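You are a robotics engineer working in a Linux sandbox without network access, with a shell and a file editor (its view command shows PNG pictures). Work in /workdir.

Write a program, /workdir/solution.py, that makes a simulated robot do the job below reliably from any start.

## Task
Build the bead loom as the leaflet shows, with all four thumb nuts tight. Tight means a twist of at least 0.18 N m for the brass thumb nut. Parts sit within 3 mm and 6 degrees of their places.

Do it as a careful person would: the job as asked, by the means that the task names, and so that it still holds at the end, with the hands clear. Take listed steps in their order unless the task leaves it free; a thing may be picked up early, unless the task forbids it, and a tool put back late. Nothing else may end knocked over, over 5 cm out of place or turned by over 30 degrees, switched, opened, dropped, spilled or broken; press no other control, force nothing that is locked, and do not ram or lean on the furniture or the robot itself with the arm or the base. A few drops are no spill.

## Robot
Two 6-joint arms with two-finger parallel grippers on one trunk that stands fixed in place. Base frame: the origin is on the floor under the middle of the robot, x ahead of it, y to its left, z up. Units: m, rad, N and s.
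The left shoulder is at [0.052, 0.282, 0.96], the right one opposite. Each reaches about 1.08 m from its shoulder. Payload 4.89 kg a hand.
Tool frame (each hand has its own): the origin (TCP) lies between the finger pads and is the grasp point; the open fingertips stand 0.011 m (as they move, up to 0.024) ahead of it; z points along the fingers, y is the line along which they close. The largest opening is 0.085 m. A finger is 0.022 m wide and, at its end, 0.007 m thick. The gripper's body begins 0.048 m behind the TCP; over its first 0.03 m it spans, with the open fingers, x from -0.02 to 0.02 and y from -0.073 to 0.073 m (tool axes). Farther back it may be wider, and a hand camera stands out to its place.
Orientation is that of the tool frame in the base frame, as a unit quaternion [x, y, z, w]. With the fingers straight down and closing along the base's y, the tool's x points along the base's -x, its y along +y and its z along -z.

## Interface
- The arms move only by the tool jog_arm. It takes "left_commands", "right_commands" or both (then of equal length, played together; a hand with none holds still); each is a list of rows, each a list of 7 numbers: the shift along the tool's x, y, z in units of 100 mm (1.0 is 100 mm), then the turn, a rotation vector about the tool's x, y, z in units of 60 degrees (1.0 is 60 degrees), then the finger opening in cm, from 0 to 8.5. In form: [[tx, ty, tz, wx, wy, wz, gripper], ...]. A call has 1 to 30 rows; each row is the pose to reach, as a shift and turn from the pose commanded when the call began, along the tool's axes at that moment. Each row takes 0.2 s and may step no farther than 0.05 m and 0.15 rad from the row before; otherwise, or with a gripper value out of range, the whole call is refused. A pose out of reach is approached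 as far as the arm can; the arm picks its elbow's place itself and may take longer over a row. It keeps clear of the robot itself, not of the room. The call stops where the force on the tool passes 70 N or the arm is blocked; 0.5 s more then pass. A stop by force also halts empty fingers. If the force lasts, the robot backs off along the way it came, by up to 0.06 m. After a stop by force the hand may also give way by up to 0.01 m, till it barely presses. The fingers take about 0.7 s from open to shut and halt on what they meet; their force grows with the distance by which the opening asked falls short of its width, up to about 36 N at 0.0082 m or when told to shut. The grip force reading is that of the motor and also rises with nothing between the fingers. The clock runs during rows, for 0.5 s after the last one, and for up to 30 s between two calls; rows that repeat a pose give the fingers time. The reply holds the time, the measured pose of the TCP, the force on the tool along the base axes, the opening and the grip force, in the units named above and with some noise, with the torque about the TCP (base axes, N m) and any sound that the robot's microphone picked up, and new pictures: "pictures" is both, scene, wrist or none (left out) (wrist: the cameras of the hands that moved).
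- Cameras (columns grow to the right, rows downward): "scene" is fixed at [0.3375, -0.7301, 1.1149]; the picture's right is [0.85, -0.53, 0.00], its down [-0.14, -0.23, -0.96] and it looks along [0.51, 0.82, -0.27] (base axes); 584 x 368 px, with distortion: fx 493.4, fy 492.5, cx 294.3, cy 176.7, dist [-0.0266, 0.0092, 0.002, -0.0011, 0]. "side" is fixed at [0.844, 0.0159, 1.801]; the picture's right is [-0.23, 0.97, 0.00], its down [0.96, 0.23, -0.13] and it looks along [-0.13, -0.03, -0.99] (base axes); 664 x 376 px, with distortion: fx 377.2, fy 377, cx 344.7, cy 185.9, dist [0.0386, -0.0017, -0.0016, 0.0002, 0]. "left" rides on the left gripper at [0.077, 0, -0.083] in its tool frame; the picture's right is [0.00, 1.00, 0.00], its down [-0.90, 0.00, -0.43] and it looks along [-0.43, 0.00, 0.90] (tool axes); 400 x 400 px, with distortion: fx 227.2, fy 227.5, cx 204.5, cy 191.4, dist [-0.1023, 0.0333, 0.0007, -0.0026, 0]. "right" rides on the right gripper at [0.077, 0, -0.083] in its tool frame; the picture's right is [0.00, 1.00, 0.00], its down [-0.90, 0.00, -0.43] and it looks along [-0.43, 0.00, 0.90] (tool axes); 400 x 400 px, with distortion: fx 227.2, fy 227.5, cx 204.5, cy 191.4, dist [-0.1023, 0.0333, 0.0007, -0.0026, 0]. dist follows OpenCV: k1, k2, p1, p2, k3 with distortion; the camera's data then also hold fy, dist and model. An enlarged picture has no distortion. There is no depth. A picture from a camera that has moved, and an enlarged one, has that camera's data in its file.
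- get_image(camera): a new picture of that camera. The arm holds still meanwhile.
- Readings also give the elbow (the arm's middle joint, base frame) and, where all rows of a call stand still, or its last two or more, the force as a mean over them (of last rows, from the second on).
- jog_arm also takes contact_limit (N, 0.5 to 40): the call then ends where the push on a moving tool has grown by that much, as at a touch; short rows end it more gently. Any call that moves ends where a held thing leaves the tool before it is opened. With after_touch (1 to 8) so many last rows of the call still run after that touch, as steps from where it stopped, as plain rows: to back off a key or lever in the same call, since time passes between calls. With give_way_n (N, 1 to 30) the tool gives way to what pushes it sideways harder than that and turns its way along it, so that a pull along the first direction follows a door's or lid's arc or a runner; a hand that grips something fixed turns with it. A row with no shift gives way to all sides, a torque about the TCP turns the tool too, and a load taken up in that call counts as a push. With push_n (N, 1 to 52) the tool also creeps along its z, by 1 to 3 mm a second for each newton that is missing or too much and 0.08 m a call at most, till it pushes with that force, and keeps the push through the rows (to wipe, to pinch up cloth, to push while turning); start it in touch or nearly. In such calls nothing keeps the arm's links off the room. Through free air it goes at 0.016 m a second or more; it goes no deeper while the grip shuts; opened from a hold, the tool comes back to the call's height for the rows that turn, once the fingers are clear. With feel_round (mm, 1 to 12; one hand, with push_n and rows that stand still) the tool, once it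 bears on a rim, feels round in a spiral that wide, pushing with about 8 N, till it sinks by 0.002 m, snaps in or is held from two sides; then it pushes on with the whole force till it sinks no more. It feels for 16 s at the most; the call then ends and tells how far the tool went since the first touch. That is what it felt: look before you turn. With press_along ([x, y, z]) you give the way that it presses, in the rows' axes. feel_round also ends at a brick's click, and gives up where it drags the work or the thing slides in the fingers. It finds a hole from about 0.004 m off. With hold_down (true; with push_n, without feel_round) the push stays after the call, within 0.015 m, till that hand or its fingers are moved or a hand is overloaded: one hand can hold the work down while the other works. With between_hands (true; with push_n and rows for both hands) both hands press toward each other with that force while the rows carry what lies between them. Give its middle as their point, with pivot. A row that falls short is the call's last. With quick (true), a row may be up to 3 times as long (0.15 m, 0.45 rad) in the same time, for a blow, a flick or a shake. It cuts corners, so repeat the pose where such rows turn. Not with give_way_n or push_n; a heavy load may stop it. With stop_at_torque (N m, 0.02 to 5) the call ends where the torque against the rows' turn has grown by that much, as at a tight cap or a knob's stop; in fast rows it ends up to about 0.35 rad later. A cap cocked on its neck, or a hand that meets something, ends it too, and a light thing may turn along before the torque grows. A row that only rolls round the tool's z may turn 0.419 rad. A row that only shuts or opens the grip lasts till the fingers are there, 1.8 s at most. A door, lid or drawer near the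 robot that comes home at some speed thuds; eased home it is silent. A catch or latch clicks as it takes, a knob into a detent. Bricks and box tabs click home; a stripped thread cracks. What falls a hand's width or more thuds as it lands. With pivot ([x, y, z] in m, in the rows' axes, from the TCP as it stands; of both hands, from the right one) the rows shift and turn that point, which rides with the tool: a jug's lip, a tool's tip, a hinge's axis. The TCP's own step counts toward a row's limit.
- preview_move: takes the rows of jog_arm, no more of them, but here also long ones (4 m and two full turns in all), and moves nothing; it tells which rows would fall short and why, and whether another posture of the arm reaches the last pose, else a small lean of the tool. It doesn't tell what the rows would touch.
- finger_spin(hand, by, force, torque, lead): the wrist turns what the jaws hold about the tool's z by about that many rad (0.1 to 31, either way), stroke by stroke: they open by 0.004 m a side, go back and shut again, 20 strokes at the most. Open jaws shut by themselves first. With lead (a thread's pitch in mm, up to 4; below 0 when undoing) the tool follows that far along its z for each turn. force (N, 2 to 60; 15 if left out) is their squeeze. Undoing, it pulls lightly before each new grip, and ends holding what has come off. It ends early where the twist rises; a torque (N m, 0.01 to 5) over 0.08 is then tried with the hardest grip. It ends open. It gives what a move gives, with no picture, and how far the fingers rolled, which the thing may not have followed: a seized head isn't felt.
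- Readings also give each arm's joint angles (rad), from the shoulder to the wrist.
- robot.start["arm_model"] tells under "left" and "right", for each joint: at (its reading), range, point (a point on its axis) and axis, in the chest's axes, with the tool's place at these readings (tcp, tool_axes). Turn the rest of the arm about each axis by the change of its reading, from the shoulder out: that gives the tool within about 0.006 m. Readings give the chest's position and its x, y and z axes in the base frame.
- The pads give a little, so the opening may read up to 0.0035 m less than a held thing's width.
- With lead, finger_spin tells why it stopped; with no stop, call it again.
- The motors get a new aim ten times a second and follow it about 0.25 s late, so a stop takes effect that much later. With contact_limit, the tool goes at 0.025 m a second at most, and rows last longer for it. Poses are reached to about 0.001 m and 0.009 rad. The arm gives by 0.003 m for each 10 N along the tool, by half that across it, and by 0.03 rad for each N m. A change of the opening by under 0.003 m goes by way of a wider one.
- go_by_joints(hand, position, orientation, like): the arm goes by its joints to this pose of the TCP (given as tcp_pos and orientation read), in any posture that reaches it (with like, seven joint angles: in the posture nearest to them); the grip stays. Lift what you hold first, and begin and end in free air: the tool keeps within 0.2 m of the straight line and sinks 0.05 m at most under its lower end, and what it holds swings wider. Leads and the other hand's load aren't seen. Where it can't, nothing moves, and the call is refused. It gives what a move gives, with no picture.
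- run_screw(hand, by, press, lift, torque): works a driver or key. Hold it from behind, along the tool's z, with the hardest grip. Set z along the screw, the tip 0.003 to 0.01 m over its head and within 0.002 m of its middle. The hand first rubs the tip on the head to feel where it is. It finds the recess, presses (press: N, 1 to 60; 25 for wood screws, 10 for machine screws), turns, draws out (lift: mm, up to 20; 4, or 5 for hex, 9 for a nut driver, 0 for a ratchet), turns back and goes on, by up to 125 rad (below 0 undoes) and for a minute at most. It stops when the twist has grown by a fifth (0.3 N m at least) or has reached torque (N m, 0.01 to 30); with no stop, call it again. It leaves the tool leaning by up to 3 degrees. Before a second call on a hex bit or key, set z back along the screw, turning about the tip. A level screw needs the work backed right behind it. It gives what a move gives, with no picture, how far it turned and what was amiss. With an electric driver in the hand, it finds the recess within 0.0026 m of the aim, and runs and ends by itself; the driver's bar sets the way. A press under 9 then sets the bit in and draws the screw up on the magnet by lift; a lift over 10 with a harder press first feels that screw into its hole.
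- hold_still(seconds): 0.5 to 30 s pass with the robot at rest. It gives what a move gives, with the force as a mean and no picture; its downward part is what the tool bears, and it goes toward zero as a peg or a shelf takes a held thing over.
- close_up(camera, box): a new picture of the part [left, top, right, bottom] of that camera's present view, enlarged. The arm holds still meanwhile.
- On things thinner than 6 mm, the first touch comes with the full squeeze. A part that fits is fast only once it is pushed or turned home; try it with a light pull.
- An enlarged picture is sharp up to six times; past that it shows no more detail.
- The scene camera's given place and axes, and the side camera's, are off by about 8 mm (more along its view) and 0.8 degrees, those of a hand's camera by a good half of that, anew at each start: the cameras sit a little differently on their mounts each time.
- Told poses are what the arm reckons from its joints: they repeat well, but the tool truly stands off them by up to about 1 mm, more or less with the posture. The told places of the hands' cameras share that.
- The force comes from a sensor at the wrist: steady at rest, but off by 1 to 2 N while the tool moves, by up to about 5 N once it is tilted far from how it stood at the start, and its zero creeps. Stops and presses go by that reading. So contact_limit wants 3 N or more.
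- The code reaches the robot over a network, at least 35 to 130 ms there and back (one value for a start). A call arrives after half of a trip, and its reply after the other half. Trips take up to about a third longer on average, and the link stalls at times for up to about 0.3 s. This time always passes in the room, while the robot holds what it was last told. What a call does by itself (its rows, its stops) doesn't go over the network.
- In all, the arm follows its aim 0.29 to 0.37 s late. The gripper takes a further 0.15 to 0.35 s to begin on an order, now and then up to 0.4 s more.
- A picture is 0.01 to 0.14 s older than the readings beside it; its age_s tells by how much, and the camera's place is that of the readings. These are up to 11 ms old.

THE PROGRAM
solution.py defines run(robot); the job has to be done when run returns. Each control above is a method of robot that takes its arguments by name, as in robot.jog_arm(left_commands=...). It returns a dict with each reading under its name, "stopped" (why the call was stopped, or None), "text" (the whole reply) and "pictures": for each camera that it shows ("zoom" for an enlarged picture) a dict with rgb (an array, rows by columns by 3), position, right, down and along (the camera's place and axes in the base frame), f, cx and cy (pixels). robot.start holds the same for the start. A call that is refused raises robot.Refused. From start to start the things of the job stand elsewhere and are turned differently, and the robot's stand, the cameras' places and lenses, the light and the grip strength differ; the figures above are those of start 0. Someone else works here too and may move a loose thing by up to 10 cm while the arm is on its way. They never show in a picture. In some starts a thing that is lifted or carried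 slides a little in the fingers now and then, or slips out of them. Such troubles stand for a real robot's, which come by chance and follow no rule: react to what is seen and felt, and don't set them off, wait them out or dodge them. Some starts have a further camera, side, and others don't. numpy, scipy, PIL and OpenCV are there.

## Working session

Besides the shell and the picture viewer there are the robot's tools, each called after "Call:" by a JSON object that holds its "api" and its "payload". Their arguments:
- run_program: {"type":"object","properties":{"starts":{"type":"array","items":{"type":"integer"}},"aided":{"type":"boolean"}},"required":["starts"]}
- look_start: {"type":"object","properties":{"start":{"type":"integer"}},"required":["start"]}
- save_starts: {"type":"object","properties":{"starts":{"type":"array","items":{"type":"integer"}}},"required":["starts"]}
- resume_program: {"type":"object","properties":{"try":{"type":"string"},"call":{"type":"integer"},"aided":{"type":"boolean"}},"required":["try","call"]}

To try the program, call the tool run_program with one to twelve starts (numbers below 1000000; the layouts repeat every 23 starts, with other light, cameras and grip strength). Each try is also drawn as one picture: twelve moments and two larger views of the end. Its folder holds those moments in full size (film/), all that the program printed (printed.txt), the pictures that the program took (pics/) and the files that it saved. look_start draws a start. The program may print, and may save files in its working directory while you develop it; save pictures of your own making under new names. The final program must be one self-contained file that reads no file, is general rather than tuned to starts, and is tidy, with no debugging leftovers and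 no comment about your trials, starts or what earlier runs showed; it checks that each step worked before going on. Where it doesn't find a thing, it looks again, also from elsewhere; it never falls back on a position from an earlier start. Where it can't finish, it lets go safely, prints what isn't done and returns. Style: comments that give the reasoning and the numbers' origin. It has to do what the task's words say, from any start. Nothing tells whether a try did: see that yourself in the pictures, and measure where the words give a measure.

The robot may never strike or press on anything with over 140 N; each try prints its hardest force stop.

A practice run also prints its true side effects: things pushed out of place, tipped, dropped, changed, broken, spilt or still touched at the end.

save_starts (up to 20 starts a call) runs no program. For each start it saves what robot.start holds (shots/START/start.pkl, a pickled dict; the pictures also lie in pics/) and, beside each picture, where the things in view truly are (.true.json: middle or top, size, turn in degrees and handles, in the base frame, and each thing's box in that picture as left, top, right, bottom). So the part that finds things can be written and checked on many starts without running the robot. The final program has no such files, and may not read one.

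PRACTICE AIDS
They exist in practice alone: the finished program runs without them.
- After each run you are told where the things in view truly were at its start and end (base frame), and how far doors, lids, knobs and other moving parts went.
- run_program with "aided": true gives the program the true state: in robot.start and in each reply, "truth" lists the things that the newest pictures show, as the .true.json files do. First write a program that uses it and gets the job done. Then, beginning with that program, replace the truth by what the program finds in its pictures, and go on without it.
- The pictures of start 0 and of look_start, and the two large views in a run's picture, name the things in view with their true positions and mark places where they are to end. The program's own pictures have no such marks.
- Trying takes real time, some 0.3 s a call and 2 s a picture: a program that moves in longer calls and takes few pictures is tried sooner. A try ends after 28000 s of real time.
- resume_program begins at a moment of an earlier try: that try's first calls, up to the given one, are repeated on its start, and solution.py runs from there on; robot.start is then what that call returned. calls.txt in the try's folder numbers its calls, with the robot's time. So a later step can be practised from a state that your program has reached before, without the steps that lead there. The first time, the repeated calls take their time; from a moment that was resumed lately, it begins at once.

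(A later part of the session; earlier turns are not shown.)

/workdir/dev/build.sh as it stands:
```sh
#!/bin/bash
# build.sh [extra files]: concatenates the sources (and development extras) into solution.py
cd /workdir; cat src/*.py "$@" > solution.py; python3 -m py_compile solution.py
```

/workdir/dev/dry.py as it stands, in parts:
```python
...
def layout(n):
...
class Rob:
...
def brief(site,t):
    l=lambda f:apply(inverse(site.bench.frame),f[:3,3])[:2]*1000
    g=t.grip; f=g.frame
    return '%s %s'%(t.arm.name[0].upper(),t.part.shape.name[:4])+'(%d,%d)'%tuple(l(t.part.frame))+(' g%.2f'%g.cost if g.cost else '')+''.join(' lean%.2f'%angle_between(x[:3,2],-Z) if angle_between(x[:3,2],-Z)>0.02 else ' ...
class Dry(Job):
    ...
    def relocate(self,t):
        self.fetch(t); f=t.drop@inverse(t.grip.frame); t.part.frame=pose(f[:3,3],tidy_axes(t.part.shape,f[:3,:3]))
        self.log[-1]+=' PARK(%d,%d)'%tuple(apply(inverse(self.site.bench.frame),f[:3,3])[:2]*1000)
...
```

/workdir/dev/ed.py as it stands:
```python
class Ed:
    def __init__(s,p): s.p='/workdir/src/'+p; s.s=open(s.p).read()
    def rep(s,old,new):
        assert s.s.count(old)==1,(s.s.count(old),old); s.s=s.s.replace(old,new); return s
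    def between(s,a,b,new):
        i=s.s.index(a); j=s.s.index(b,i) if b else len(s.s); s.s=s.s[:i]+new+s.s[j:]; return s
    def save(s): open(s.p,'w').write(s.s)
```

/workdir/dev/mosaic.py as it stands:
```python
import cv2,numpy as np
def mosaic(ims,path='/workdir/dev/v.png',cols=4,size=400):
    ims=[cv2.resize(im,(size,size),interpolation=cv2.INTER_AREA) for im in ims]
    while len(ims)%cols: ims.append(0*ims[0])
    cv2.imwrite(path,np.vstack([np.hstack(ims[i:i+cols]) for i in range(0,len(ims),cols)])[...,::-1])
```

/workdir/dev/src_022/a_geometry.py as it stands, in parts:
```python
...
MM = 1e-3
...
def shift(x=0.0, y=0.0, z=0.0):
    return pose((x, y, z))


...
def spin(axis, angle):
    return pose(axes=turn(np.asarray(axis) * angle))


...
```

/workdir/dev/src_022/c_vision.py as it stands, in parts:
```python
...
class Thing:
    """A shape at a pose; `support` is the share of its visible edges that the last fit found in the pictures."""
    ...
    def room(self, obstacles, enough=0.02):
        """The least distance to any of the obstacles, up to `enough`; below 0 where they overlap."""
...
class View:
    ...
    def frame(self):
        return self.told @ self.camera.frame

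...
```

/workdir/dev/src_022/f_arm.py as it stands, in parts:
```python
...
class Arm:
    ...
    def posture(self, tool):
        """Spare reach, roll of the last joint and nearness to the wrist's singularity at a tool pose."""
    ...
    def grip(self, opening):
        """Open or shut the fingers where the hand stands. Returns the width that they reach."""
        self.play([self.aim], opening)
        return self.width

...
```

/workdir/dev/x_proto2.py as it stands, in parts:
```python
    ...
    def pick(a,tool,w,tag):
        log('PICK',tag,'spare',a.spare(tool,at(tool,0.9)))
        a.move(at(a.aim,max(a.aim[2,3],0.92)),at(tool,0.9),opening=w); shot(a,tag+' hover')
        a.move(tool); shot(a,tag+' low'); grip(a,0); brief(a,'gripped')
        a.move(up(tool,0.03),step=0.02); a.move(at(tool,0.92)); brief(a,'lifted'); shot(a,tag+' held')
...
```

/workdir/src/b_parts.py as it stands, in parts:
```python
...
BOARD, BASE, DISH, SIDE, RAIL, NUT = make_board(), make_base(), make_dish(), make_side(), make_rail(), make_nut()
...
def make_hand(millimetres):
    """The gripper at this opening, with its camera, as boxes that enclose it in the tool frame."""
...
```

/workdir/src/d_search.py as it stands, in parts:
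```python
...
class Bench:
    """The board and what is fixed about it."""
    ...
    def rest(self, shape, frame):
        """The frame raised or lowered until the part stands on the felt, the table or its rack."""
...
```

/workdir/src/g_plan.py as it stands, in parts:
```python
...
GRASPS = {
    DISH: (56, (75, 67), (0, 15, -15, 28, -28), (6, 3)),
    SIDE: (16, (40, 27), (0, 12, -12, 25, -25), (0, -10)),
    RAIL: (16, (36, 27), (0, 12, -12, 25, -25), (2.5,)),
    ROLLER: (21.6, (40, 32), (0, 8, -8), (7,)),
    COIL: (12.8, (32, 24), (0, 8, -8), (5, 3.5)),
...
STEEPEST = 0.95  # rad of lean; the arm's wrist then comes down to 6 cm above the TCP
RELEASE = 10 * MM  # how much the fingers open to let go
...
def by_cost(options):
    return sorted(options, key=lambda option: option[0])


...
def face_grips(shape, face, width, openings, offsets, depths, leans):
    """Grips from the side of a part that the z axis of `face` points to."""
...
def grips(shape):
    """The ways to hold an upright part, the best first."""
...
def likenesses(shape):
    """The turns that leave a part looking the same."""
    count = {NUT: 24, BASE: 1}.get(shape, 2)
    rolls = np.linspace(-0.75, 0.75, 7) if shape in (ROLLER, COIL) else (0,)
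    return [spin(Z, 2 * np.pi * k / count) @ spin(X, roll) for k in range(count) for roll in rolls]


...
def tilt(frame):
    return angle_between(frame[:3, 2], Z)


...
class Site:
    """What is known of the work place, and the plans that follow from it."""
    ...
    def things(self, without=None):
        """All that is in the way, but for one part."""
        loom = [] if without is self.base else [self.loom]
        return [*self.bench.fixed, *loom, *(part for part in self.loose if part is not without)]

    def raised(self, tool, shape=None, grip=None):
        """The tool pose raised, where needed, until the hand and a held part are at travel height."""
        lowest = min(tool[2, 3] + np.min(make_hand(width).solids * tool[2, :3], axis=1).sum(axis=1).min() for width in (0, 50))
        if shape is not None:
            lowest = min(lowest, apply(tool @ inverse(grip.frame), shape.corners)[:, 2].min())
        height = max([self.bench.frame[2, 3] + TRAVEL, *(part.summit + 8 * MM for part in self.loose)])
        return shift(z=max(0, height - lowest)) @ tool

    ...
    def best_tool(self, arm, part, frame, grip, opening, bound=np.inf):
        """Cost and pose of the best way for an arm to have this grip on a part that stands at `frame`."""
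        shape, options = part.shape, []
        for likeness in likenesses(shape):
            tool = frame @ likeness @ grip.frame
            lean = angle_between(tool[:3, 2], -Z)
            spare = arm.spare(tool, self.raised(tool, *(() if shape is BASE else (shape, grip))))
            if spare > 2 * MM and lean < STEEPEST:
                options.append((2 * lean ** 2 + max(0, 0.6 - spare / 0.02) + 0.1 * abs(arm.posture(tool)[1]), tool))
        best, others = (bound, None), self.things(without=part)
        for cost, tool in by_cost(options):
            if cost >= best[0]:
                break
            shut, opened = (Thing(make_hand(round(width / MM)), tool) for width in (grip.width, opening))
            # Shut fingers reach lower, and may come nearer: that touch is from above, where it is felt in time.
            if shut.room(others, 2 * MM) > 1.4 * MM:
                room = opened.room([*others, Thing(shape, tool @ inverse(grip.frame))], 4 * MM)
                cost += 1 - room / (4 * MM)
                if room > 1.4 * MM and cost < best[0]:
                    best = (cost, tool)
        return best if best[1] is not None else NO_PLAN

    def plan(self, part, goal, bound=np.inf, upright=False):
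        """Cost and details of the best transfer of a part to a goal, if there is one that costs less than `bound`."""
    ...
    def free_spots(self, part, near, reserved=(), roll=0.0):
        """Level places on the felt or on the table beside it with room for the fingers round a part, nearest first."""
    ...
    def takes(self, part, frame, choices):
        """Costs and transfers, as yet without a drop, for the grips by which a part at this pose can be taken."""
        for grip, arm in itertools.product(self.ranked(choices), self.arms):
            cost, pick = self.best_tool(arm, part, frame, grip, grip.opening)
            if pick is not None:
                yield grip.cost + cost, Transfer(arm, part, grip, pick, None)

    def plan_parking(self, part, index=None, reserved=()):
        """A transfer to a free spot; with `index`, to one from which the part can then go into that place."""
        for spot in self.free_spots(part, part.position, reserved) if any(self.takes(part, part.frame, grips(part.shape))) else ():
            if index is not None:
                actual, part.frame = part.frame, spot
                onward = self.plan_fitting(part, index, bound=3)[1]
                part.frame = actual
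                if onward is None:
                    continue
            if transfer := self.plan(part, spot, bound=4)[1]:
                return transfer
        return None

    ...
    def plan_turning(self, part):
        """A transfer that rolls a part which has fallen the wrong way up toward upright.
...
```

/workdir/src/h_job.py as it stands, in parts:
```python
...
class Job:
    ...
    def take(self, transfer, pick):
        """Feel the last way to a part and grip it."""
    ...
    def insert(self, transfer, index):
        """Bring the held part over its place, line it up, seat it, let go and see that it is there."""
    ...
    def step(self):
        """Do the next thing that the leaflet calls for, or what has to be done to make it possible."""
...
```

```bash
cd /workdir; cat src/d_search.py src/f_arm.py
```

```text
# ---------------------------------------------------------------- finding things
class Plan:
    """A plan view: a grid about the origin of a level frame, filled in from pictures."""

    def __init__(self, frame, half_size, cell):
        self.frame, self.cell = frame, cell
        x, y = np.meshgrid(*(np.arange(-half, half + cell / 2, cell) for half in half_size))
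        self.points = apply(frame, np.stack([x, y, 0 * x], axis=-1))

    def gather(self, views, pictures, masks, height):
        """The mean of what the pictures show this high above each cell."""
        total, count = 0, 0
        for view, picture, mask in zip(views, pictures, masks):
            pixels = view.project(self.points + np.multiply.outer(height, Z))
            total, count = total + view.sample(picture * mask, pixels), count + view.sample(mask, pixels)
        return total / np.maximum(count, 1)

    def rectangles(self, image, size, halo, count, allowed=1):
        """Scores and frames of the rectangles that best fill with the image and have none around them."""
        half = np.array(size) / 2
        ticks = np.arange(-(reach := int(np.hypot(*(half + halo)) / self.cell)), reach + 1) * self.cell
        offsets = np.stack([*np.meshgrid(ticks, ticks), np.zeros((len(ticks),) * 2)], axis=-1)
        yaws = np.linspace(0, np.pi, 4 * int(0.4 * half[0] / self.cell) if size[0] > size[1] else 1, False)
        scores = []
        for yaw in yaws:
            outside = (np.abs(offsets @ turn(yaw * Z))[..., :2] - half).max(axis=2)
            inner, ring = np.clip(0.5 - outside / self.cell, 0, 1), (outside > self.cell / 2) & (outside < halo)
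            kernel = np.float32(inner / inner.sum() - ring / ring.sum())
            scores.append(cv2.filter2D(image, -1, kernel, borderType=cv2.BORDER_REPLICATE))
        score, best = np.max(scores, axis=0) * allowed, np.argmax(scores, axis=0)
        found = []
        for _ in range(count):
            cell = np.unravel_index(score.argmax(), score.shape)
            frame = pose(self.points[cell], self.frame[:3, :3] @ turn(yaws[best[cell]] * Z))
            found.append((score[cell], frame))
            score[(np.abs(apply(inverse(frame), self.points)[..., :2]) < half + halo).all(axis=2)] = 0
        return found


def find_board(views, heights):
    """The board, with its x pointing away from the robot, from the patch of felt; None if there is none."""
    plan, masks = Plan(shift(x=0.6), (0.7, 1.1), 0.01), [view.uncovered([]) for view in views]
    felt = [np.clip((view.blueness - np.percentile(view.blueness, 20) - 0.3) / 0.15, 0, 1) for view in views]
    options = []
    for height in heights:
        (score, frame), = plan.rectangles(plan.gather(views, felt, masks, height), (0.703, 0.314), 0.04, 1)
        options.append((score, shift(z=height) @ frame @ spin(Z, np.pi / 2)))
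    score, frame = max(options, key=lambda option: option[0])
    board = Thing(BOARD, frame if frame[:2, 0] @ frame[:2, 3] > 0 else frame @ spin(Z, np.pi))
    board.support = score
    return board if score > 0.15 else None


# How a part can lie: its roll about its length, the outline and the height of its top, and the height of
# its origin (mm; for rails and bars between lying in the rack and lying on the felt).
STANCES = {
    BASE: [(0, (280, 114), PLATE, 0)],
    SIDE: [(0, (260, 16), 48, 25), (np.pi / 2, (260, 50), 16, 8)],
    DISH: [(0, (110, 56), 12, 9)],
    RAIL: [(0, (260, 16), 14, 9), (np.pi / 2, (260, 10), 14, 8)],
    ROLLER: [(0, (92, 17), 17, 14)],
    COIL: [(0, (60, 13), 17, 14)],
    NUT: [(0, (23, 23), 11, 7)],
}
RACKED = {RAIL: 12 * MM, ROLLER: 16 * MM, COIL: 16 * MM}  # height of the middle when in the rack
FREE = np.array([8 * MM, 8 * MM, 8 * MM, 0.2, 0.2, 0.1])
LEVEL = FREE * [1, 1, 0, 0, 0, 1]
CELL = 4 * MM
LEANS = {NUT: (0.35, 0.7, 1.05), DISH: (0.2,)}  # tilts to try for what may lean on the board's edge


def tidy_axes(shape, axes):
    """Of the orientations that look alike, the one with z most nearly up and, for a nut, x level."""
    if shape in (ROLLER, COIL):
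        across = unit(np.cross(Z, axes[:, 0]))
        return np.column_stack([axes[:, 0], across, np.cross(axes[:, 0], across)])
    if shape is RAIL and axes[2, 2] < 0:
        return axes @ turn(np.pi * X)
    if shape is NUT and abs(axes[2, 2]) < 0.9999:
        across = unit(np.cross(Z, axes[:, 2]))
        return np.column_stack([across, np.cross(axes[:, 2], across), axes[:, 2]])
    return axes


def levelled(axes):
    """The nearest orientation in which a part lies on one of its long faces."""
    return turn_between(max((*axes.T[1:], *-axes.T[1:]), key=lambda axis: axis[2]), Z) @ axes


def tumbles(shape, axes):
    """Orientations about 30 degrees apart that a fallen part may have, given only where its length points."""
    rolls = np.arange(12) * np.pi / 6
    if shape is NUT:
        return [turn(yaw * Z) @ turn(roll * X) for roll in rolls[:7]
                for yaw in np.linspace(0, 2 * np.pi, 1 + int(10 * np.sin(roll)), False)]
    level = tidy_axes(ROLLER, axes)
    return [level @ turn(roll * X) for roll in rolls[:{ROLLER: 1, COIL: 1, RAIL: 6}.get(shape)]]


class Bench:
    """The board and what is fixed about it."""

    def __init__(self, frame):
        self.frame = frame
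        self.board, self.border, self.racks, self.table = (Thing(s, frame) for s in (BOARD, BORDER, RACKS, TABLE))
        self.leaflet = Thing(LEAFLET, frame @ shift(0.18, 0, TABLE.high[2]) @ spin(Y, np.radians(30)))
        self.fixed = [self.board, self.racks, self.table, self.leaflet]

    def ground(self, points):
        """Height of what lies under points: the felt, or the table 10 mm lower."""
        inside = (np.abs(apply(inverse(self.frame), points)[..., :2]) < BOARD.high[:2]).all(axis=-1)
        return self.frame[2, 3] + np.where(inside, 0.0, TABLE.high[2])

    def on_table(self, points):
        """The table ends 45 mm before the board and 215 mm beside it; the leaflet stands 20 mm behind it."""
        x, y, _ = np.moveaxis(apply(inverse(self.frame), points), -1, 0)
        return (x > -0.21) & ((x < 0.175) | (np.abs(y) > 0.3)) & (np.abs(y) < 0.54)

    def rest(self, shape, frame):
        """The frame raised or lowered until the part stands on the felt, the table or its rack."""
        skin = apply(frame, shape.skin)
        lowest = skin[skin[:, 2] < skin[:, 2].min() + MM].mean(axis=0)
        frame = shift(z=self.ground(lowest) - skin[:, 2].min() + max(shape.low[2], 0)) @ frame
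        if shape in RACKED and self.racks.distance(apply(frame, shape.skin)).min() < -MM:
            frame[2, 3] = self.frame[2, 3] + RACKED[shape]
        return frame

    def settle(self, shape, frame, others):
        """The pose, near a level one, in which a part rests on pegs, racks or other parts: its middle as low as can be."""
        arms = apply(frame, shape.skin * [1, 0.8, 1]) - frame[:3, 3]  # what barely overlaps a peg slides off it
        floor = np.max([thing.top(frame[:3, 3] + arms) for thing in (self.board, self.table, self.racks, *others)], axis=0)
        planes = np.column_stack([np.ones(len(arms)), arms[:, :2]])
        height, *slope = linprog((1, 0, 0), -planes, arms[:, 2] - floor, bounds=[(0, 2), (-0.6, 0.6), (-0.6, 0.6)]).x
        axes = turn_between(Z, np.array([-slope[0], -slope[1], 1])) @ frame[:3, :3]
        return pose((*frame[:2, 3], height), tidy_axes(shape, axes))

    def refine(self, thing, views, others, fallen=False):
        """The best fit near a guess: resting level, unless a tilted or raised pose suits the pictures better.

        A part that has `fallen` is tried every way up.
        """
        shape = thing.shape
        probes = apply(thing.frame, np.outer((-0.7, 0, 0.7), shape.high[0] * X))
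        views = [view for view in views if view.shows(probes, []).any()]
        if not views:
            return Thing(shape, thing.frame)

        def attempt(frame, freedom, reaches):
            trial = Thing(shape, frame)
            fit(trial, views, freedom, reaches, [self.board, *others])
            return Thing(shape, pose(trial.position, tidy_axes(shape, trial.frame[:3, :3])), trial.support)

        def sight(trial):
            return unit(np.mean([unit(view.eye - trial.position) for view in views], axis=0))

        def rested(trial, freedom):
            """Slide it along the line of sight, which a single picture fixes least, to its resting height."""
            rise = self.rest(shape, trial.frame)[2, 3] - trial.position[2]
            return attempt(pose(sight(trial) * rise / sight(trial)[2]) @ trial.frame, freedom, (2, 1.2, 0.8))

        def lying(position, axes):
            trial = rested(attempt(self.rest(shape, pose(position, axes)), LEVEL, (7, 2)), LEVEL)
            if trial.room([self.board]) < -1.5 * MM:
                trial.support *= 0.7  # there is no room for it to lie flat beside the board
            return trial

        def landed(trial):
            """Slide it away along the line of sight until it lies on something."""
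            skin = apply(trial.frame, shape.skin)
            way = -0.02 * sight(trial)
            free = min(other.hit(skin, skin + way).min() for other in (self.board, self.table, self.racks, *others))
            return attempt(pose(free * way) @ trial.frame, FREE * [1, 1, 0.03, 1, 1, 1], (2, 1.2, 0.8))

        axes = levelled(thing.frame[:3, :3])
        if shape is NUT and abs(thing.frame[2, 2]) > 0.25:  # it stays on its rim only within 15 degrees
            axes = turn(np.pi * X * (thing.frame[2, 2] < 0))
        best = flat = lying(thing.position, axes)
        ground = self.ground(apply(flat.frame, shape.corners + 3 * MM * np.sign(shape.corners)))
        if np.ptp(ground) == 0 and flat.room([self.racks, *others]) > 3 * MM and not fallen:
            return flat  # it has nothing to lean on
        starts = [thing.frame, self.settle(shape, flat.frame, others)]
        for angle, way in itertools.product(LEANS.get(shape, ()) if flat.support < 0.75 else (), (X, Y, -X, -Y)):
            axes = tidy_axes(shape, turn(angle * self.frame[:3, :3] @ way) @ flat.frame[:3, :3])
            starts.append(self.rest(shape, pose(flat.position, axes)))
        if fallen:
            starts += [pose(thing.position, axes) for axes in tumbles(shape, thing.frame[:3, :3])]
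        for frame in starts:
            trial = attempt(frame, FREE, (5 if fallen else 3, 3, 2, 1, 0.8))
            if trial.position[2] - self.rest(shape, trial.frame)[2, 3] > 4 * MM:
                trial = landed(trial)
            level = levelled(trial.frame[:3, :3])
            if trial.position[2] - self.rest(shape, trial.frame)[2, 3] < 4 * MM:
                if gap(pose(axes=level), pose(axes=trial.frame[:3, :3]))[1] > (0.17 if shape is NUT else 0.08):
                    trial = rested(trial, FREE * [1, 1, 0.03, 1, 1, 1])
                else:
                    trial = lying(trial.position, level)
            if trial.support > max(best.support, flat.support + 0.06):
                best = trial
        return best

    def guesses(self, shape, count, views, others):
        """Scores and rough poses of the patches on the board or the table that have a part's colour and outline."""
        plan = Plan(self.frame, (0.3, 0.56), 3 * MM)
        allowed = self.on_table(plan.points)
        border = self.border.distance(plan.points.reshape(-1, 3)).reshape(allowed.shape) < 0
        materials = ("wood", "dark", "teal") if shape is BASE else (shape.material,)  # the base may carry parts
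        pictures = [sum(view.materials[name] for name in materials) for view in views]
        masks = [view.uncovered(others) for view in views]
        floor, guesses = self.ground(plan.points) - self.frame[2, 3], []
        for roll, size, top, height in STANCES[shape]:
            image = plan.gather(views, pictures, masks, floor + top * MM) * ~(border & (shape.material == "wood"))
            for score, frame in plan.rectangles(image, np.array(size) * MM, 12 * MM, count, allowed):
                frame[2, 3] = self.ground(frame[:3, 3]) + height * MM
                guesses += [(score, Thing(shape, frame @ spin(X, angle))) for angle in sorted({roll, -roll})]
        return guesses

    def search(self, shape, count, views, others):
        """Up to `count` parts of one shape, besides the other things, on the board or the table round it."""
        rated = []
        for score, guess in self.guesses(shape, count + 2, views, others):
            if score > 0.2:
                thing = self.refine(guess, views, others)
                rated.append((thing.support * np.sqrt(score * stands_out(thing, views, others)), thing))
        found = []
        for rating, thing in sorted(rated, key=lambda pair: -pair[0]):
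            if rating > 0.2 and thing.overlap(others + found) < 0.1:
                found.append(thing)
        return found[:count]

    def evidence(self, shape, views, others):
        """A grid of 4 mm over the table, from -1 to 1: how far the pictures agree that a part fills each cell."""
        corner, counts = self.frame @ shift(-0.22, -0.56, -0.012), (108, 281, 42)
        cells = apply(corner, CELL * np.moveaxis(np.indices(counts), 0, -1).reshape(counts[0], -1, 3))
        known, total, count = [*self.fixed, self.border, *others], 0, 1
        for view in views:
            pixels = view.project(cells)
            depth, gain = (view.sample(image, pixels) for image in view.surprise(shape.material, known))
            total, count = total + gain * (np.linalg.norm(cells - view.eye, axis=-1) < depth), count + (depth > 0)
        return corner, (total / count).reshape(counts)

    def rummage(self, shape, views, others):
        """A part in any pose, as after a fall onto the loom or other parts; None if the pictures show none.

        Many random poses climb the evidence, and the best few are then fitted to the edges.
        """
        corner, grid = self.evidence(shape, views, others)
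        rng, climbers = np.random.default_rng(0), 500
        points, _, outward = np.hstack([shape.edges_from(eye) for eye in rng.normal(size=(12, 3))])
        tinted = outward.any(axis=1) & (np.abs(points[:, 0]) < (30 * MM if shape is COIL else 1))  # its pins are wood
        probes = rng.permutation((points - MM * outward)[tinted])[:80] / CELL
        sway = 1 / np.hypot(shape.high[[1, 0, 0]], shape.high[[2, 2, 1]])  # turns that move its outline alike

        def score(middles, turns):
            cells = middles[:, None] + probes @ turns.as_matrix().transpose(0, 2, 1)
            return map_coordinates(grid, np.moveaxis(cells, -1, 0), order=1).mean(axis=1)

        seeds = rng.choice(np.argsort(-grid, axis=None)[:1500], climbers)
        middles = np.column_stack(np.unravel_index(seeds, grid.shape)).astype(float)
        turns = Rotation.from_euler("xyz", rng.uniform(-1, 1, (climbers, 3)) * [np.pi, 0.6, np.pi])
        scores = score(middles, turns)
        for size in np.geomspace(0.3 * shape.high[0] + 4 * MM, 0.5 * MM, 300):
            steps = rng.normal(0, size, (climbers, 6)) * (rng.random((climbers, 6)) < 0.4)
            moved = middles + turns.apply(steps[:, :3]) / CELL
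            turned = turns * Rotation.from_rotvec(steps[:, 3:] * sway)
            better = (gained := score(moved, turned)) > scores
            middles[better], turns[better], scores[better] = moved[better], turned[better], gained[better]
        guesses, rated = [], []
        for index in np.argsort(-scores)[:(scores > max(0.1, 0.7 * scores.max())).sum()]:
            guess = Thing(shape, corner @ pose(middles[index] * CELL, turns[index].as_matrix()))
            skin = apply(guess.frame, shape.skin)
            if len(guesses) < 4 and all(other.distance(skin).max() > 12 * MM for other in guesses):
                guesses.append(guess)
                thing = self.refine(guess, views, others, fallen=True)
                if thing.overlap(others) < 0.5:  # it may lie on another part, but not be one of them
                    rated.append((thing.support * np.sqrt(scores[index]), thing))
        rating, thing = max(rated, key=lambda pair: pair[0], default=(0, None))
        return thing if rating > 0.25 else None


def wrong_way_round(nut, view):
    """Whether a close picture of a nut shows its other face than the one that it was fitted with.

    The outline is the same. But on the plain face, the brightness changes by at most a tenth from 5 to 10 mm
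    off the axis; the wall of the boss makes a step of 0.7 or more there, if it is seen at a slant.
    """
    facing = unit(view.eye - nut.position) @ nut.frame[:3, 2]
    angles, radii = np.linspace(0, 2 * np.pi, 24, False)[:, None, None], np.arange(5, 10.1, 0.5)[:, None]
    points = (radii * (np.cos(angles) * X + np.sin(angles) * Y) + (7 if facing > 0 else -3) * Z) * MM
    light = view.sample(np.ascontiguousarray(view.colours[..., 2]), view.project(apply(nut.frame, points)))
    step = np.median(np.abs(light[:, 2:] - light[:, :-2]).max(axis=1))
    return step > 0.25 if facing > 0.5 else step < 0.15 and -0.95 < facing < -0.5


def stands_out(thing, views, others):
    """By how much the part's material is likelier just inside its outline than just outside."""
    values = [np.zeros((2, 5))]
    for view in views:
        points, _, outward = thing.shape.edges_from(apply(inverse(thing.frame), view.eye))
        world = apply(thing.frame, points)
        seen = outward.any(axis=1) & view.shows(world, [thing, *view.hands, *others])
        if seen.any():
            step = outward[seen] @ thing.frame[:3, :3].T
            pixels = view.project(np.stack([world[seen] - 3 * MM * step, world[seen] + 4 * MM * step]))
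            materials = ("steel", "wood") if thing.shape is COIL else (thing.shape.material,)
            values.append(view.sample(sum(view.materials[name] for name in materials), pixels))
    return max(0.0, np.hstack(values).mean(axis=1) @ (1, -0.5))


# ---------------------------------------------------------------- arms
DOWN = pose(axes=np.diag([-1.0, 1.0, -1.0]))  # fingers down, the hand camera toward the robot
OPEN = 85 * MM
ROLL_LIMIT = 2.95  # the last joint ends at 3.05 rad
TURN_STEP, ROLL_STEP = 0.14, 0.41  # a row may turn by 0.15 rad, or by 0.419 rad if it only rolls


class Trouble(Exception):
    """A step did not go as planned; the job looks again and makes a new attempt."""


def yaw_and_lean(tool):
    """Split a tool pose into a yaw about the vertical and a lean of the fingers that turns along with it."""
    lean = turn_between(-Z, tool[:3, 2])
    yaw = heading(-lean.T @ tool[:3, 0])
    return yaw, turn(-yaw * Z) @ turn_vector(lean)


class Arm:
    """One arm. Rows count from the commanded pose, which the robot never tells, so `aim` keeps track of it."""

    def __init__(self, robot, readings, name):
        self.robot, self.readings, self.name = robot, readings, name
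        model = robot.start["arm_model"][name]
        points, axes = np.array(model["point"]), np.array(model["axis"])
        hinge, wrist = axes[1], axes[5] * ((points[6] - points[5]) @ axes[5])
        self.shoulder = np.array(robot.start["chest position"]) + points[0]
        self.span = sum(np.linalg.norm(np.cross(points[b] - points[a], hinge)) for a, b in ((1, 3), (3, 4)))
        self.offset = (points[5] - points[0]) @ hinge
        self.wrist_link = np.linalg.norm(wrist)
        self.tool_length = np.linalg.norm(model["tcp"] - points[5] - wrist)
        self.home = pose(self.shoulder + (0.4, 0, 0.05)) @ DOWN  # folded up, clear of the other arm's reach
        self.aim, self.opening = self.tool, OPEN
        self.camera = Camera()
        self.first_view = View(robot.start["pictures"][name], self.camera, [self.hand])
        self.mount = inverse(self.tool) @ self.first_view.told
        self.pads = self.first_view, Thing(make_pads(self.width), self.tool)
        find_pads(*self.pads)

    @property
    def tool(self):
        return pose(self.read("tcp_pos"), Rotation.from_quat(self.read("orientation")).as_matrix())

    @property
    def width(self):
        return float(self.read("grip_width"))

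    @property
    def hand(self):
        return Thing(make_hand(round(self.width / MM)), self.tool)

    def read(self, key):
        return np.array(self.readings[f"{self.name}_{key}"])

    def call(self, control, **arguments):
        try:
            reply = control(**arguments)
        except self.robot.Refused as refusal:
            raise Trouble(f"the robot refused a call ({refusal})") from None
        self.readings.update(reply)
        return reply

    def posture(self, tool):
        """Spare reach, roll of the last joint and nearness to the wrist's singularity at a tool pose."""
        fingers = tool[:3, 2]
        wrist = tool[:3, 3] - self.tool_length * fingers - self.shoulder
        bearing = heading(wrist) - np.arcsin(np.clip(self.offset / np.hypot(*wrist[:2]), -1, 1))
        hinge = np.array([-np.sin(bearing), np.cos(bearing), 0])
        link = unit(np.cross(fingers, hinge))
        stretch = np.linalg.norm(np.cross(wrist - self.wrist_link * link, hinge))
        roll = np.arctan2(np.cross(link, tool[:3, 0]) @ fingers, -link @ tool[:3, 0])
        return min(self.span - stretch, stretch - 0.25), roll, abs(fingers @ hinge)

    def spare(self, *tools):
        """The least spare reach over some tool poses; below 0 where a joint does not allow one."""
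        postures = [self.posture(tool) for tool in tools]
        return min(reach if abs(roll) < ROLL_LIMIT and sideways < 0.9 else -1 for reach, roll, sideways in postures)

    def rolled(self, tool, roll):
        """The tool pose turned about its fingers until the last joint stands at this angle."""
        return tool @ spin(Z, self.posture(tool)[1] - roll)

    def route(self, start, goal, step):
        """Poses along a straight line, gently started and ended, rolling the way that the joint allows."""
        (yaw, lean), (end_yaw, end_lean) = yaw_and_lean(start), yaw_and_lean(goal)
        way = goal[:3, 3] - start[:3, 3]
        nearest = (end_yaw - yaw + np.pi) % (2 * np.pi) - np.pi
        options = []
        for sweep in (nearest, nearest - np.copysign(2 * np.pi, nearest)):
            rows = max(np.linalg.norm(way) / step, (abs(sweep) + np.linalg.norm(end_lean - lean)) / TURN_STEP)
            count = int(np.ceil(1.25 * rows + 1e-6))
            t = np.arange(1, count + 1) / count
            poses = [pose(start[:3, 3] + s * way, turn((yaw + s * sweep) * Z) @ turn(lean + s * (end_lean - lean)))
                     @ DOWN for s in t - 0.25 * np.sin(2 * np.pi * t) / (2 * np.pi)]
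            rolls = np.unwrap([self.posture(p)[1] for p in (start, *poses)])
            options.append((max(np.abs(rolls).max(), ROLL_LIMIT + 0.08), poses))
        return min(options, key=lambda option: option[0])[1]

    def play(self, poses, opening=None, **options):
        """Go through tool poses, 30 to a call. Returns why the arm stopped early, or None."""
        self.opening = self.opening if opening is None else opening
        for first in range(0, len(poses), 30):
            start, rows, rotation = self.aim, [], np.zeros(3)
            for target in poses[first:first + 30]:
                step = inverse(start) @ target
                short = turn_vector(step)  # past half a turn, the long way round is the one that follows on
                rotation = min(short, short - 2 * np.pi * unit(short), key=lambda v: np.linalg.norm(v - rotation))
                rows.append(np.r_[step[:3, 3] / 0.1, rotation / (np.pi / 3), self.opening * 100].tolist())
            stopped = self.call(self.robot.jog_arm, **{f"{self.name}_commands": rows}, **options)["stopped"]
            self.aim = poses[first + len(rows) - 1]
            if "push_n" in options or (stopped and "contact_limit" in options):
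                # The aim stays on the line of the rows or of the push, as far along as the tool got.
                way = Z if "push_n" in options else unit((self.aim - start)[:3, 3])
                self.aim = pose(way * ((self.tool - self.aim)[:3, 3] @ way)) @ self.aim
            elif stopped:
                self.aim = self.tool
            if stopped:
                return stopped
        return None

    def move(self, *goals, opening=None, step=0.045):
        """Go through poses in free air, pausing at each so that no corner is cut."""
        poses, start = [], self.aim
        for goal in goals:
            if not np.allclose(goal, start, atol=1e-5):
                poses += [*self.route(start, goal, step), goal]
            start = goal
        if stopped := self.play(poses, opening):
            raise Trouble(f"the {self.name} arm was stopped ({stopped})")
        error = inverse(self.aim) @ self.tool
        if np.linalg.norm(error[:3, 3]) > 8 * MM:
            self.aim = self.tool
            raise Trouble(f"the {self.name} arm did not arrive")
        if poses:  # the joints land up to 1 mm off, at random; a running mean of the readings keeps the aim true
            self.aim = self.aim @ pose(0.2 * error[:3, 3], turn(0.2 * turn_vector(error)))

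    def grip(self, opening):
        """Open or shut the fingers where the hand stands. Returns the width that they reach."""
        self.play([self.aim], opening)
        return self.width

    def feel(self, goal, step, limit=4):
        """Creep straight toward a pose until the tool touches something. Returns the distance that is left.

        The arm stops 0.3 s late and gives 0.3 mm a newton, so each mm of `step` adds 5 N to the touch.
        """
        way = (goal - self.aim)[:3, 3]
        count = min(int(np.linalg.norm(way) / step) + 1, 30)
        self.play([pose(-way * k / count) @ goal for k in reversed(range(count))], contact_limit=limit)
        return float((goal - self.aim)[:3, 3] @ unit(way))

    def look(self, target=None, radius=0.0, others=()):
        """A picture from the hand's camera; given a point, an enlarged one of what lies within a radius of it."""
        if target is None:
            picture = self.call(self.robot.get_image, camera=self.name)["pictures"][self.name]
        else:
            view = copy.copy(self.first_view)
            view.told = self.tool @ self.mount
            half = min(radius * view.focal[0] / np.linalg.norm(target - view.eye), view.size.min() / 2 - 1)
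            middle = np.clip(view.project(target), half, view.size - half)
            box = [round(value) for value in (*(middle - half), *(middle + half))]
            picture = self.call(self.robot.close_up, camera=self.name, box=box)["pictures"]["zoom"]
        view = View(picture, self.camera, [self.hand, *others])
        view.told = self.tool @ self.mount  # the picture's own pose strays from the tool's by 3 mm as the wrist rolls
        return view

    def viewpoint(self, target, distance, yaw, slant):
        """The tool pose in reach that comes nearest to seeing a point from this distance, yaw and slant."""
        options = itertools.product((0, 0.15, 0.3, 0.45, 0.6), (0, 0.3, -0.3, 0.6, -0.6, 0.9, -0.9), (1, 0.85, 1.2))
        for more, aside, scale in sorted(options, key=lambda o: o[0] + 0.4 * abs(o[1]) + abs(o[2] - 1)):
            sight = spin(Z, yaw + aside) @ spin(Y, -slant - more) @ pose(axes=np.column_stack([Y, X, -Z]))
            tool = pose(target) @ sight @ shift(z=-distance * scale) @ inverse(self.mount)
            if self.spare(tool) > 0.012 and tool[2, 3] > target[2] + 0.135:
                return tool
        return None
```

```bash
cd /workdir; dev/build.sh dev/x_dev.py; cat dev/common.py | head -20; cd dev; (echo "import faulthandler; faulthandler.dump_traceback_later(50, exit=True)"; cat t6.py) > t6b.py; timeout 100 python3 t6b.py 2>&1 | tail -30
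```

```text
import sys,glob,pickle,time
sys.path.insert(0,'/workdir/dev')
for f in sorted(glob.glob('/workdir/src/[a-h]_*.py')): exec(compile(open(f).read(),f,'exec'))
from mosaic import mosaic
np.set_printoptions(precision=2,suppress=True,linewidth=170)
SH={'base':BASE,'dish':DISH,'side':SIDE,'rail':RAIL,'roller':ROLLER,'bar':COIL,'nut':NUT,'board':BOARD}
def from_truth(t):
    sh=SH.get(t['name'].split()[-1])
    if sh is None: return None
    p=np.array(t['centre'],float); yaw=np.radians(t['yaw'])
    if sh is BASE: p[2]-=0.042
    if sh is BOARD: p[2]=0.75; yaw+=np.pi/2
    if sh in(ROLLER,COIL): yaw+=np.pi/2
    return Thing(sh,pose(p,turn(Z*yaw)))
def mkview(s,mounts):
    h=s['cam']; r=s['read']
    if h not in('left','right'): return View(s['pic'])
    tool=pose(r[h+'_tcp_pos'],Rotation.from_quat(r[h+'_orientation']).as_matrix())
    v=View(s['pic'],mounts[h],[Thing(make_hand(round(r[h+'_grip_width']*1000)),tool)]); v.opening=r[h+'_grip_width']; return v
def overlay(v,things,k=3,crop=None,found=None):
0 rail 90 1s L rail(-128,266) lean0.80 sp273/166 PARK(0,220) tilt 0 | L rail(0,220) sp156/99
Timeout (0:00:50)!
Thread 0x00007fbd56f42780 (most recent call first):
  File "/workdir/src/g_plan.py", line 129 in <genexpr>
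  File "/workdir/src/g_plan.py", line 129 in raised
  File "/workdir/src/g_plan.py", line 158 in best_tool
  File "/workdir/src/g_plan.py", line 183 in plan
  File "/workdir/src/g_plan.py", line 231 in plan_parking
  File "/workdir/src/h_job.py", line 478 in fit_part
  File "/workdir/src/h_job.py", line 457 in step
  File "/workdir/dev/t6b.py", line 25 in <module>
```

```bash
cd /workdir; cat > /tmp/e.py <<'E'
import sys; sys.path.insert(0,'/workdir/dev')
from ed import Ed
Ed('/workdir/src/g_plan.py').rep('''            spare = arm.spare(tool, self.raised(tool, *(() if shape is BASE else (shape, grip))))
            if spare > 2 * MM and lean < STEEPEST:
''','''            if lean > STEEPEST:
                continue
            spare = arm.spare(tool, self.raised(tool, *(() if shape is BASE else (shape, grip))))
            if spare > 2 * MM:
''').rep('''        for spot in self.free_spots(part, part.position, reserved) if any(self.takes(part, part.frame, grips(part.shape))) else ():
''','''        take = next(self.takes(part, part.frame, grips(part.shape)), None)
        for spot in self.free_spots(part, part.position, reserved) if take else ():
''').rep('''self.plan(part, spot, bound=4)[1]''','''self.plan(part, spot, bound=max(4, take[0] + 2))[1]''').save()
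E
python3 /tmp/e.py; cd dev;  (echo "import faulthandler; faulthandler.dump_traceback_later(150, exit=True)"; cat t6.py) > t6b.py; timeout 200 python3 t6b.py 2>&1 | tail -30
```

```text
0 rail 90 1s L rail(-128,266) lean0.80 sp273/166 PARK(0,220) tilt 0 | L rail(0,220) sp156/99
Timeout (0:02:30)!
Thread 0x00007fe2d14ad780 (most recent call first):
  File "/workdir/src/a_geometry.py", line 61 in heading
  File "/workdir/src/f_arm.py", line 69 in posture
  File "/workdir/src/f_arm.py", line 78 in spare
  File "/workdir/src/g_plan.py", line 158 in best_tool
  File "/workdir/src/g_plan.py", line 183 in plan
  File "/workdir/src/g_plan.py", line 231 in plan_parking
  File "/workdir/src/h_job.py", line 478 in fit_part
  File "/workdir/src/h_job.py", line 457 in step
  File "/workdir/dev/t6b.py", line 25 in <module>Traceback (most recent call last):
  File "/tmp/e.py", line 3, in <module>
    Ed('/workdir/src/g_plan.py').rep('''            spare = arm.spare(tool, self.raised(tool, *(() if shape is BASE else (shape, grip))))
    ~~^^^^^^^^^^^^^^^^^^^^^^^^^^
  File "/workdir/dev/ed.py", line 2, in __init__
    def __init__(s,p): s.p='/workdir/src/'+p; s.s=open(s.p).read()
                                                  ~~~~^^^^^
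FileNotFoundError: [Errno 2] No such file or directory: '/workdir/src//workdir/src/g_plan.py'
```

```bash
cd /workdir; sed -i "s#/workdir/src/g_plan.py#g_plan.py#" /tmp/e.py; python3 /tmp/e.py; cd dev; cat > t6c.py <<'E'
from dry import *
st,b,P=layout(0); r=Rob(); r.start=st; j=Dry(r); j.log=[]
j.site=site=Site(Bench(b.frame),j.arms); site.base=[p for p in P if p.shape is BASE][0]; site.loose=[p for p in P if p.shape is not BASE]
while len(site.filled)<11: j.step()
part=[p for p in site.loose if p.shape is NUT][0]
part.frame=site.bench.rest(NUT,b.frame@shift(-0.05,0.14)@spin(X,np.pi))
t0=time.time(); t=site.plan_turning(part); print(time.time()-t0, t and brief(site,t))
j.relocate(t); print(j.log[-1], tilt(part.frame)); part.frame=site.bench.rest(NUT,part.frame)
t0=time.time(); T=by_cost(site.takes(part,part.frame,grips(NUT))); print(time.time()-t0)
for c,t in T:
    print('%.2f'%c,t.arm.name,t.grip.cost,t.grip.opening,t.pick[:3,2])
    for sp in itertools.islice(site.free_spots(part,part.position),2):
        print('   ',site.best_tool(t.arm,part,sp,t.grip,t.grip.width+RELEASE)[0])
E
timeout 100 python3 t6c.py
```

```text
0.19563746452331543 NoneTraceback (most recent call last):
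  File "/workdir/dev/t6c.py", line 8, in <module>
    j.relocate(t); print(j.log[-1], tilt(part.frame)); part.frame=site.bench.rest(NUT,part.frame)
    ~~~~~~~~~~^^^
  File "/workdir/dev/dry.py", line 23, in relocate
    self.fetch(t); f=t.drop@inverse(t.grip.frame); t.part.frame=pose(f[:3,3],tidy_axes(t.part.shape,f[:3,:3]))
    ~~~~~~~~~~^^^
  File "/workdir/dev/dry.py", line 20, in fetch
    def fetch(self,t): self.log.append(brief(self.site,t)+' sp%d/%d'%(t.arm.spare(t.pick)*1000,t.arm.spare(self.site.raised(t.drop,t.part.shape,t.grip))*1000)); return True
                                       ~~~~~^^^^^^^^^^^^^
  File "/workdir/dev/dry.py", line 17, in brief
    g=t.grip; f=g.frame
      ^^^^^^
AttributeError: 'NoneType' object has no attribute 'grip'
```

```bash
cd /workdir/dev; cat > t6d.py <<'E'
from dry import *
st,b,P=layout(0); r=Rob(); r.start=st; j=Dry(r); j.log=[]
j.site=site=Site(Bench(b.frame),j.arms); site.base=[p for p in P if p.shape is BASE][0]; site.loose=[p for p in P if p.shape is not BASE]
while len(site.filled)<11: j.step()
part=[p for p in site.loose if p.shape is NUT][0]
part.frame=site.bench.rest(NUT,b.frame@shift(-0.05,0.14)@spin(X,np.pi))
print(part.room(site.things(part)[1:2]),part.room([site.loom]))
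g=face_grips(NUT, spin(X, np.pi), *GRASPS[NUT][:2], (-4.4,), (5,), (0.92,))[0]
arm=j.arms[0]
for l in likenesses(NUT):
    tool=part.frame@l@g.frame
    H=Thing(make_hand(26),tool)
    print(tool[:3,2],'%.3f'%arm.spare(tool,site.raised(tool,NUT,g)),np.array(arm.posture(tool)),[round(H.room([t])*1000,1) for t in site.things(part)], Thing(make_hand(42),tool).room([part]))
E
timeout 100 python3 t6d.py
```

```text
0.02 -0.003999999999999976
[-0.8  -0.   -0.61] -0.065 [-0.06  0.08  0.1 ] [np.float64(1.5), 20.0, np.float64(11.5), 20.0, np.float64(-9.9), 20.0] 0.0082
[-0.77  0.21 -0.61] -0.075 [-0.07 -0.04  0.06] [np.float64(1.5), 20.0, np.float64(11.5), 20.0, np.float64(-10.5), 20.0] 0.005333120738939419
[-0.69  0.4  -0.61] -0.071 [-0.06 -0.17  0.22] [np.float64(1.5), 20.0, np.float64(11.5), 20.0, np.float64(-8.9), 20.0] 0.0035152149649735303
[-0.56  0.56 -0.61] -0.055 [-0.05 -0.31  0.37] [np.float64(1.5), 20.0, np.float64(11.5), 20.0, np.float64(-9.3), 20.0] 0.002906931283862439
[-0.4   0.69 -0.61] -0.026 [-0.02 -0.47  0.51] [np.float64(1.5), 20.0, np.float64(11.5), 20.0, np.float64(-10.0), 20.0] 0.0035152149649734996
[-0.21  0.77 -0.61] 0.016 [ 0.02 -0.67  0.63] [np.float64(1.5), 20.0, np.float64(11.5), 20.0, np.float64(-9.1), 20.0] 0.005333120738939435
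[-0.    0.8  -0.61] 0.070 [ 0.08 -0.93  0.73] [np.float64(1.5), 20.0, np.float64(11.5), 20.0, np.float64(-7.3), 20.0] 0.008199999999999994
[ 0.21  0.77 -0.61] 0.130 [ 0.14 -1.28  0.78] [np.float64(1.5), 20.0, np.float64(11.5), 20.0, np.float64(-8.0), 20.0] 0.005333120738939432
[ 0.4   0.69 -0.61] 0.189 [ 0.19 -1.7   0.79] [np.float64(1.5), 20.0, np.float64(11.5), 20.0, np.float64(-7.9), 20.0] 0.00351521496497349
[ 0.56  0.56 -0.61] 0.232 [ 0.23 -2.12  0.75] [np.float64(1.5), 20.0, np.float64(11.5), 20.0, np.float64(-7.7), 20.0] 0.0029069312838624416
[ 0.69  0.4  -0.61] 0.267 [ 0.27 -2.48  0.63] [np.float64(1.5), 20.0, np.float64(11.5), 20.0, np.float64(-6.2), 20.0] 0.0035152149649735334
[ 0.77  0.21 -0.61] 0.255 [ 0.27 -2.76  0.44] [np.float64(1.5), 20.0, np.float64(11.5), 20.0, np.float64(-6.2), 20.0] 0.0053331207389394255
[ 0.8   0.   -0.61] -1.000 [ 0.24 -3.    0.18] [np.float64(1.5), 20.0, np.float64(11.5), 20.0, np.float64(-6.2), 20.0] 0.008199999999999997
[ 0.77 -0.21 -0.61] -1.000 [0.23 3.06 0.1 ] [np.float64(1.5), np.float64(18.8), np.float64(11.5), 20.0, np.float64(-5.5), 20.0] 0.00533312073893942
[ 0.69 -0.4  -0.61] 0.211 [0.22 2.83 0.37] [np.float64(1.5), np.float64(16.9), np.float64(11.5), 20.0, np.float64(-5.5), 20.0] 0.0035152149649735234
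[ 0.56 -0.56 -0.61] 0.223 [0.23 2.56 0.59] [np.float64(1.5), np.float64(14.9), np.float64(11.5), 20.0, np.float64(-3.5), 20.0] 0.0029069312838624307
[ 0.4  -0.69 -0.61] 0.249 [0.26 2.21 0.72] [np.float64(1.5), np.float64(16.3), np.float64(11.5), 20.0, np.float64(-1.5), 20.0] 0.0035152149649734987
[ 0.21 -0.77 -0.61] 0.277 [0.28 1.8  0.79] [np.float64(1.5), np.float64(19.1), np.float64(11.5), 20.0, np.float64(-0.8), 20.0] 0.005333120738939443
[ 0.   -0.8  -0.61] 0.222 [0.23 1.37 0.79] [np.float64(1.5), 20.0, np.float64(11.5), 20.0, np.float64(1.1), 20.0] 0.008199999999999994
[-0.21 -0.77 -0.61] 0.156 [0.16 1.01 0.74] [np.float64(1.5), np.float64(19.1), np.float64(11.5), 20.0, np.float64(-1.2), 20.0] 0.005333120738939438
[-0.4  -0.69 -0.61] 0.092 [0.1  0.73 0.66] [np.float64(1.5), np.float64(16.3), np.float64(11.5), 20.0, np.float64(-5.0), 20.0] 0.003515214964973495
[-0.56 -0.56 -0.61] 0.036 [0.05 0.52 0.55] [np.float64(1.5), np.float64(14.9), np.float64(11.5), 20.0, np.float64(-5.5), 20.0] 0.0029069312838624272
[-0.69 -0.4  -0.61] -0.009 [0.   0.35 0.41] [np.float64(1.5), np.float64(16.9), np.float64(11.5), 20.0, np.float64(-6.5), 20.0] 0.0035152149649735377
[-0.77 -0.21 -0.61] -0.043 [-0.03  0.21  0.26] [np.float64(1.5), np.float64(18.8), np.float64(11.5), 20.0, np.float64(-10.2), 20.0] 0.0053331207389394055
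```

```bash
cd /workdir/dev; sed -i 's/shift(-0.05,0.14)/shift(0.0,0.22)/' t6c.py; timeout 100 python3 t6c.py
```

```text
2.3786110877990723 L nut(0,220) g1.42 lean0.92 lean0.65
L nut(0,220) g1.42 lean0.92 lean0.65 sp50/222 PARK(-59,280) 1.5707963267948963
0.03984379768371582
2.79 left 0.9750000000000001 0.042 [-0.    0.8  -0.61]
    1.29758512602968
    1.2918667140477391
2.90 right 0.9750000000000001 0.042 [-0.    0.8  -0.61]
    1.307620757343447
    1.301885302340255
3.09 left 1.2750000000000001 0.035 [-0.    0.8  -0.61]
    1.29758512602968
    1.2918667140477391
3.20 right 1.2750000000000001 0.035 [-0.    0.8  -0.61]
    1.307620757343447
    1.301885302340255
```

```bash
cd /workdir/dev; (echo "import faulthandler; faulthandler.dump_traceback_later(250, exit=True)"; cat t6.py) > t6b.py; timeout 300 python3 t6b.py 2>&1 | tail -30 | cut -c1-330
```

```text
0 rail 90 1s L rail(-128,266) lean0.80 sp273/166 PARK(0,220) tilt 0 | L rail(0,220) sp156/99
0 nut 180 0s R nut(-65,-279) g1.42 lean0.92 lean0.65 sp31/225 PARK(-59,-299) tilt 90 | R nut(-59,-299) g0.98 lean0.92 lean0.65 sp144/204 PARK(-59,-299) tilt 0 | R nut(-59,-299) sp221/106
0 nut 180 8s R nut(49,-215) g1.42 lean0.92 lean0.65 sp111/63 PARK(60,-339) tilt 90 | R nut(60,-339) g0.98 lean0.92 lean0.65 sp104/258 PARK(60,-399) tilt 0 | R nut(60,-399) sp115/106
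0 nut 180 3s R nut(-48,-241) g1.42 lean0.92 lean0.65 sp39/225 PARK(-59,-299) tilt 90 | R nut(-59,-299) g0.98 lean0.92 lean0.65 sp144/204 PARK(-59,-299) tilt 0 | R nut(-59,-299) sp221/106
0 nut 90 0s L nut(-100,353) g0.98 lean0.92 lean0.65 sp76/150 PARK(-99,400) tilt 0 | L nut(-99,400) sp278/72
0 nut 90 0s L nut(-123,103) g0.98 lean0.92 lean0.65 sp206/194 PARK(-120,100) tilt 0 | R nut(-120,100) sp92/106
2 rail 90 1s L rail(-127,80) lean0.80 sp59/253 PARK(-140,120) tilt 0 | L rail(-140,120) sp23/245
2 nut 180 1s L nut(-103,-355) g1.42 lean0.92 lean0.65 sp35/2 PARK(-109,-399) tilt 90 | L nut(-109,-399) g0.98 lean0.92 lean0.65 sp168/47 PARK(-109,-399) tilt 0 | L nut(-109,-399) sp112/283
2 nut 180 2s L nut(-41,135) g1.42 lean0.92 lean0.65 sp120/57 PARK(-70,140) tilt 90 | L nut(-70,140) g0.98 lean0.92 lean0.65 sp219/59 PARK(-70,140) tilt 0 | L nut(-70,140) sp77/283
2 nut 180 0s L nut(-52,-250) g1.42 lean0.92 lean0.65 sp56/275 PARK(-50,-259) tilt 90 | L nut(-50,-259) g0.98 lean0.92 lean0.65 sp29/222 PARK(-50,-259) tilt 0 | L nut(-50,-259) sp202/283
2 nut 90 0s L nut(-70,339) g0.98 lean0.92 lean0.65 sp152/92 PARK(-60,320) tilt 0 | L nut(-60,320) sp44/283
2 nut 90 0s L nut(-20,74) g0.98 lean0.92 lean0.65 sp128/22 PARK(-30,80) tilt 0 | L nut(-30,80) sp142/283
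10 rail 90 0s L rail(89,260) g0.29 lean0.80 sp36/172 PARK(90,220) tilt 0 | L rail(90,220) g0.22 lean0.15 lean0.15 sp15/102
10 nut 180 6s L nut(-6,202) g1.42 lean0.92 lean0.65 sp63/175 PARK(-59,300) tilt 90 | L nut(-59,300) g0.98 lean0.92 lean0.65 sp99/254 PARK(-59,300) tilt 0 | L nut(-59,300) sp171/105
10 nut 180 1s R nut(83,-284) g1.42 lean0.92 lean0.65 sp36/15 PARK(50,-259) tilt 90 | R nut(50,-259) g0.98 lean0.92 lean0.65 sp69/205 PARK(50,-259) tilt 0 | R nut(50,-259) sp64/73
10 nut 180 4s R nut(63,-154) g1.42 lean0.92 lean0.65 sp41/9 PARK(40,-219) tilt 90 | R nut(40,-219) g0.98 lean0.92 lean0.65 sp83/206 PARK(40,-219) tilt 0 | R nut(40,-219) sp66/73
10 nut 90 0s R nut(-111,-200) g1.28 lean0.92 lean0.65 sp203/201 PARK(-130,-199) tilt 0 | R nut(-130,-199) sp229/73
10 nut 90 0s R nut(0,-190) sp98/132 PARK(-49,-199) tilt 90 | R nut(-49,-199) g0.98 lean0.92 lean0.65 sp175/278 PARK(-49,-199) tilt 0 | R nut(-49,-199) sp150/73
13 rail 90 0s L rail(66,284) lean0.80 sp58/196 PARK(90,220) tilt 0 | L rail(90,220) sp31/182
13 nut 180 0s R nut(-84,-338) g1.42 lean0.92 lean0.65 sp44/96 PARK(-69,-339) tilt 90 | R nut(-69,-339) g0.98 lean0.92 lean0.65 sp196/278 PARK(-59,-319) tilt 0 | R nut(-59,-319) sp152/102
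13 nut 180 0s R nut(3,-397) g1.42 lean0.92 lean0.65 sp60/58 PARK(0,-399) tilt 90 | R nut(0,-399) g0.98 lean0.92 lean0.65 sp120/253 PARK(0,-399) tilt 0 | R nut(0,-399) sp113/102
13 nut 180 0s L nut(53,-1) g1.42 lean0.92 lean0.65 sp67/60 PARK(50,0) tilt 90 | R nut(50,0) g0.98 lean0.92 lean0.65 sp7/42 PARK(50,0) tilt 0 | L nut(50,0) sp25/159
13 nut 90 0s L nut(44,383) g0.98 lean0.92 lean0.65 sp77/220 PARK(40,400) tilt 0 | L nut(40,400) sp79/159
13 nut 90 0s L nut(34,394) g0.98 lean0.92 lean0.65 sp43/230 PARK(30,400) tilt 0 | L nut(30,400) sp89/159
```

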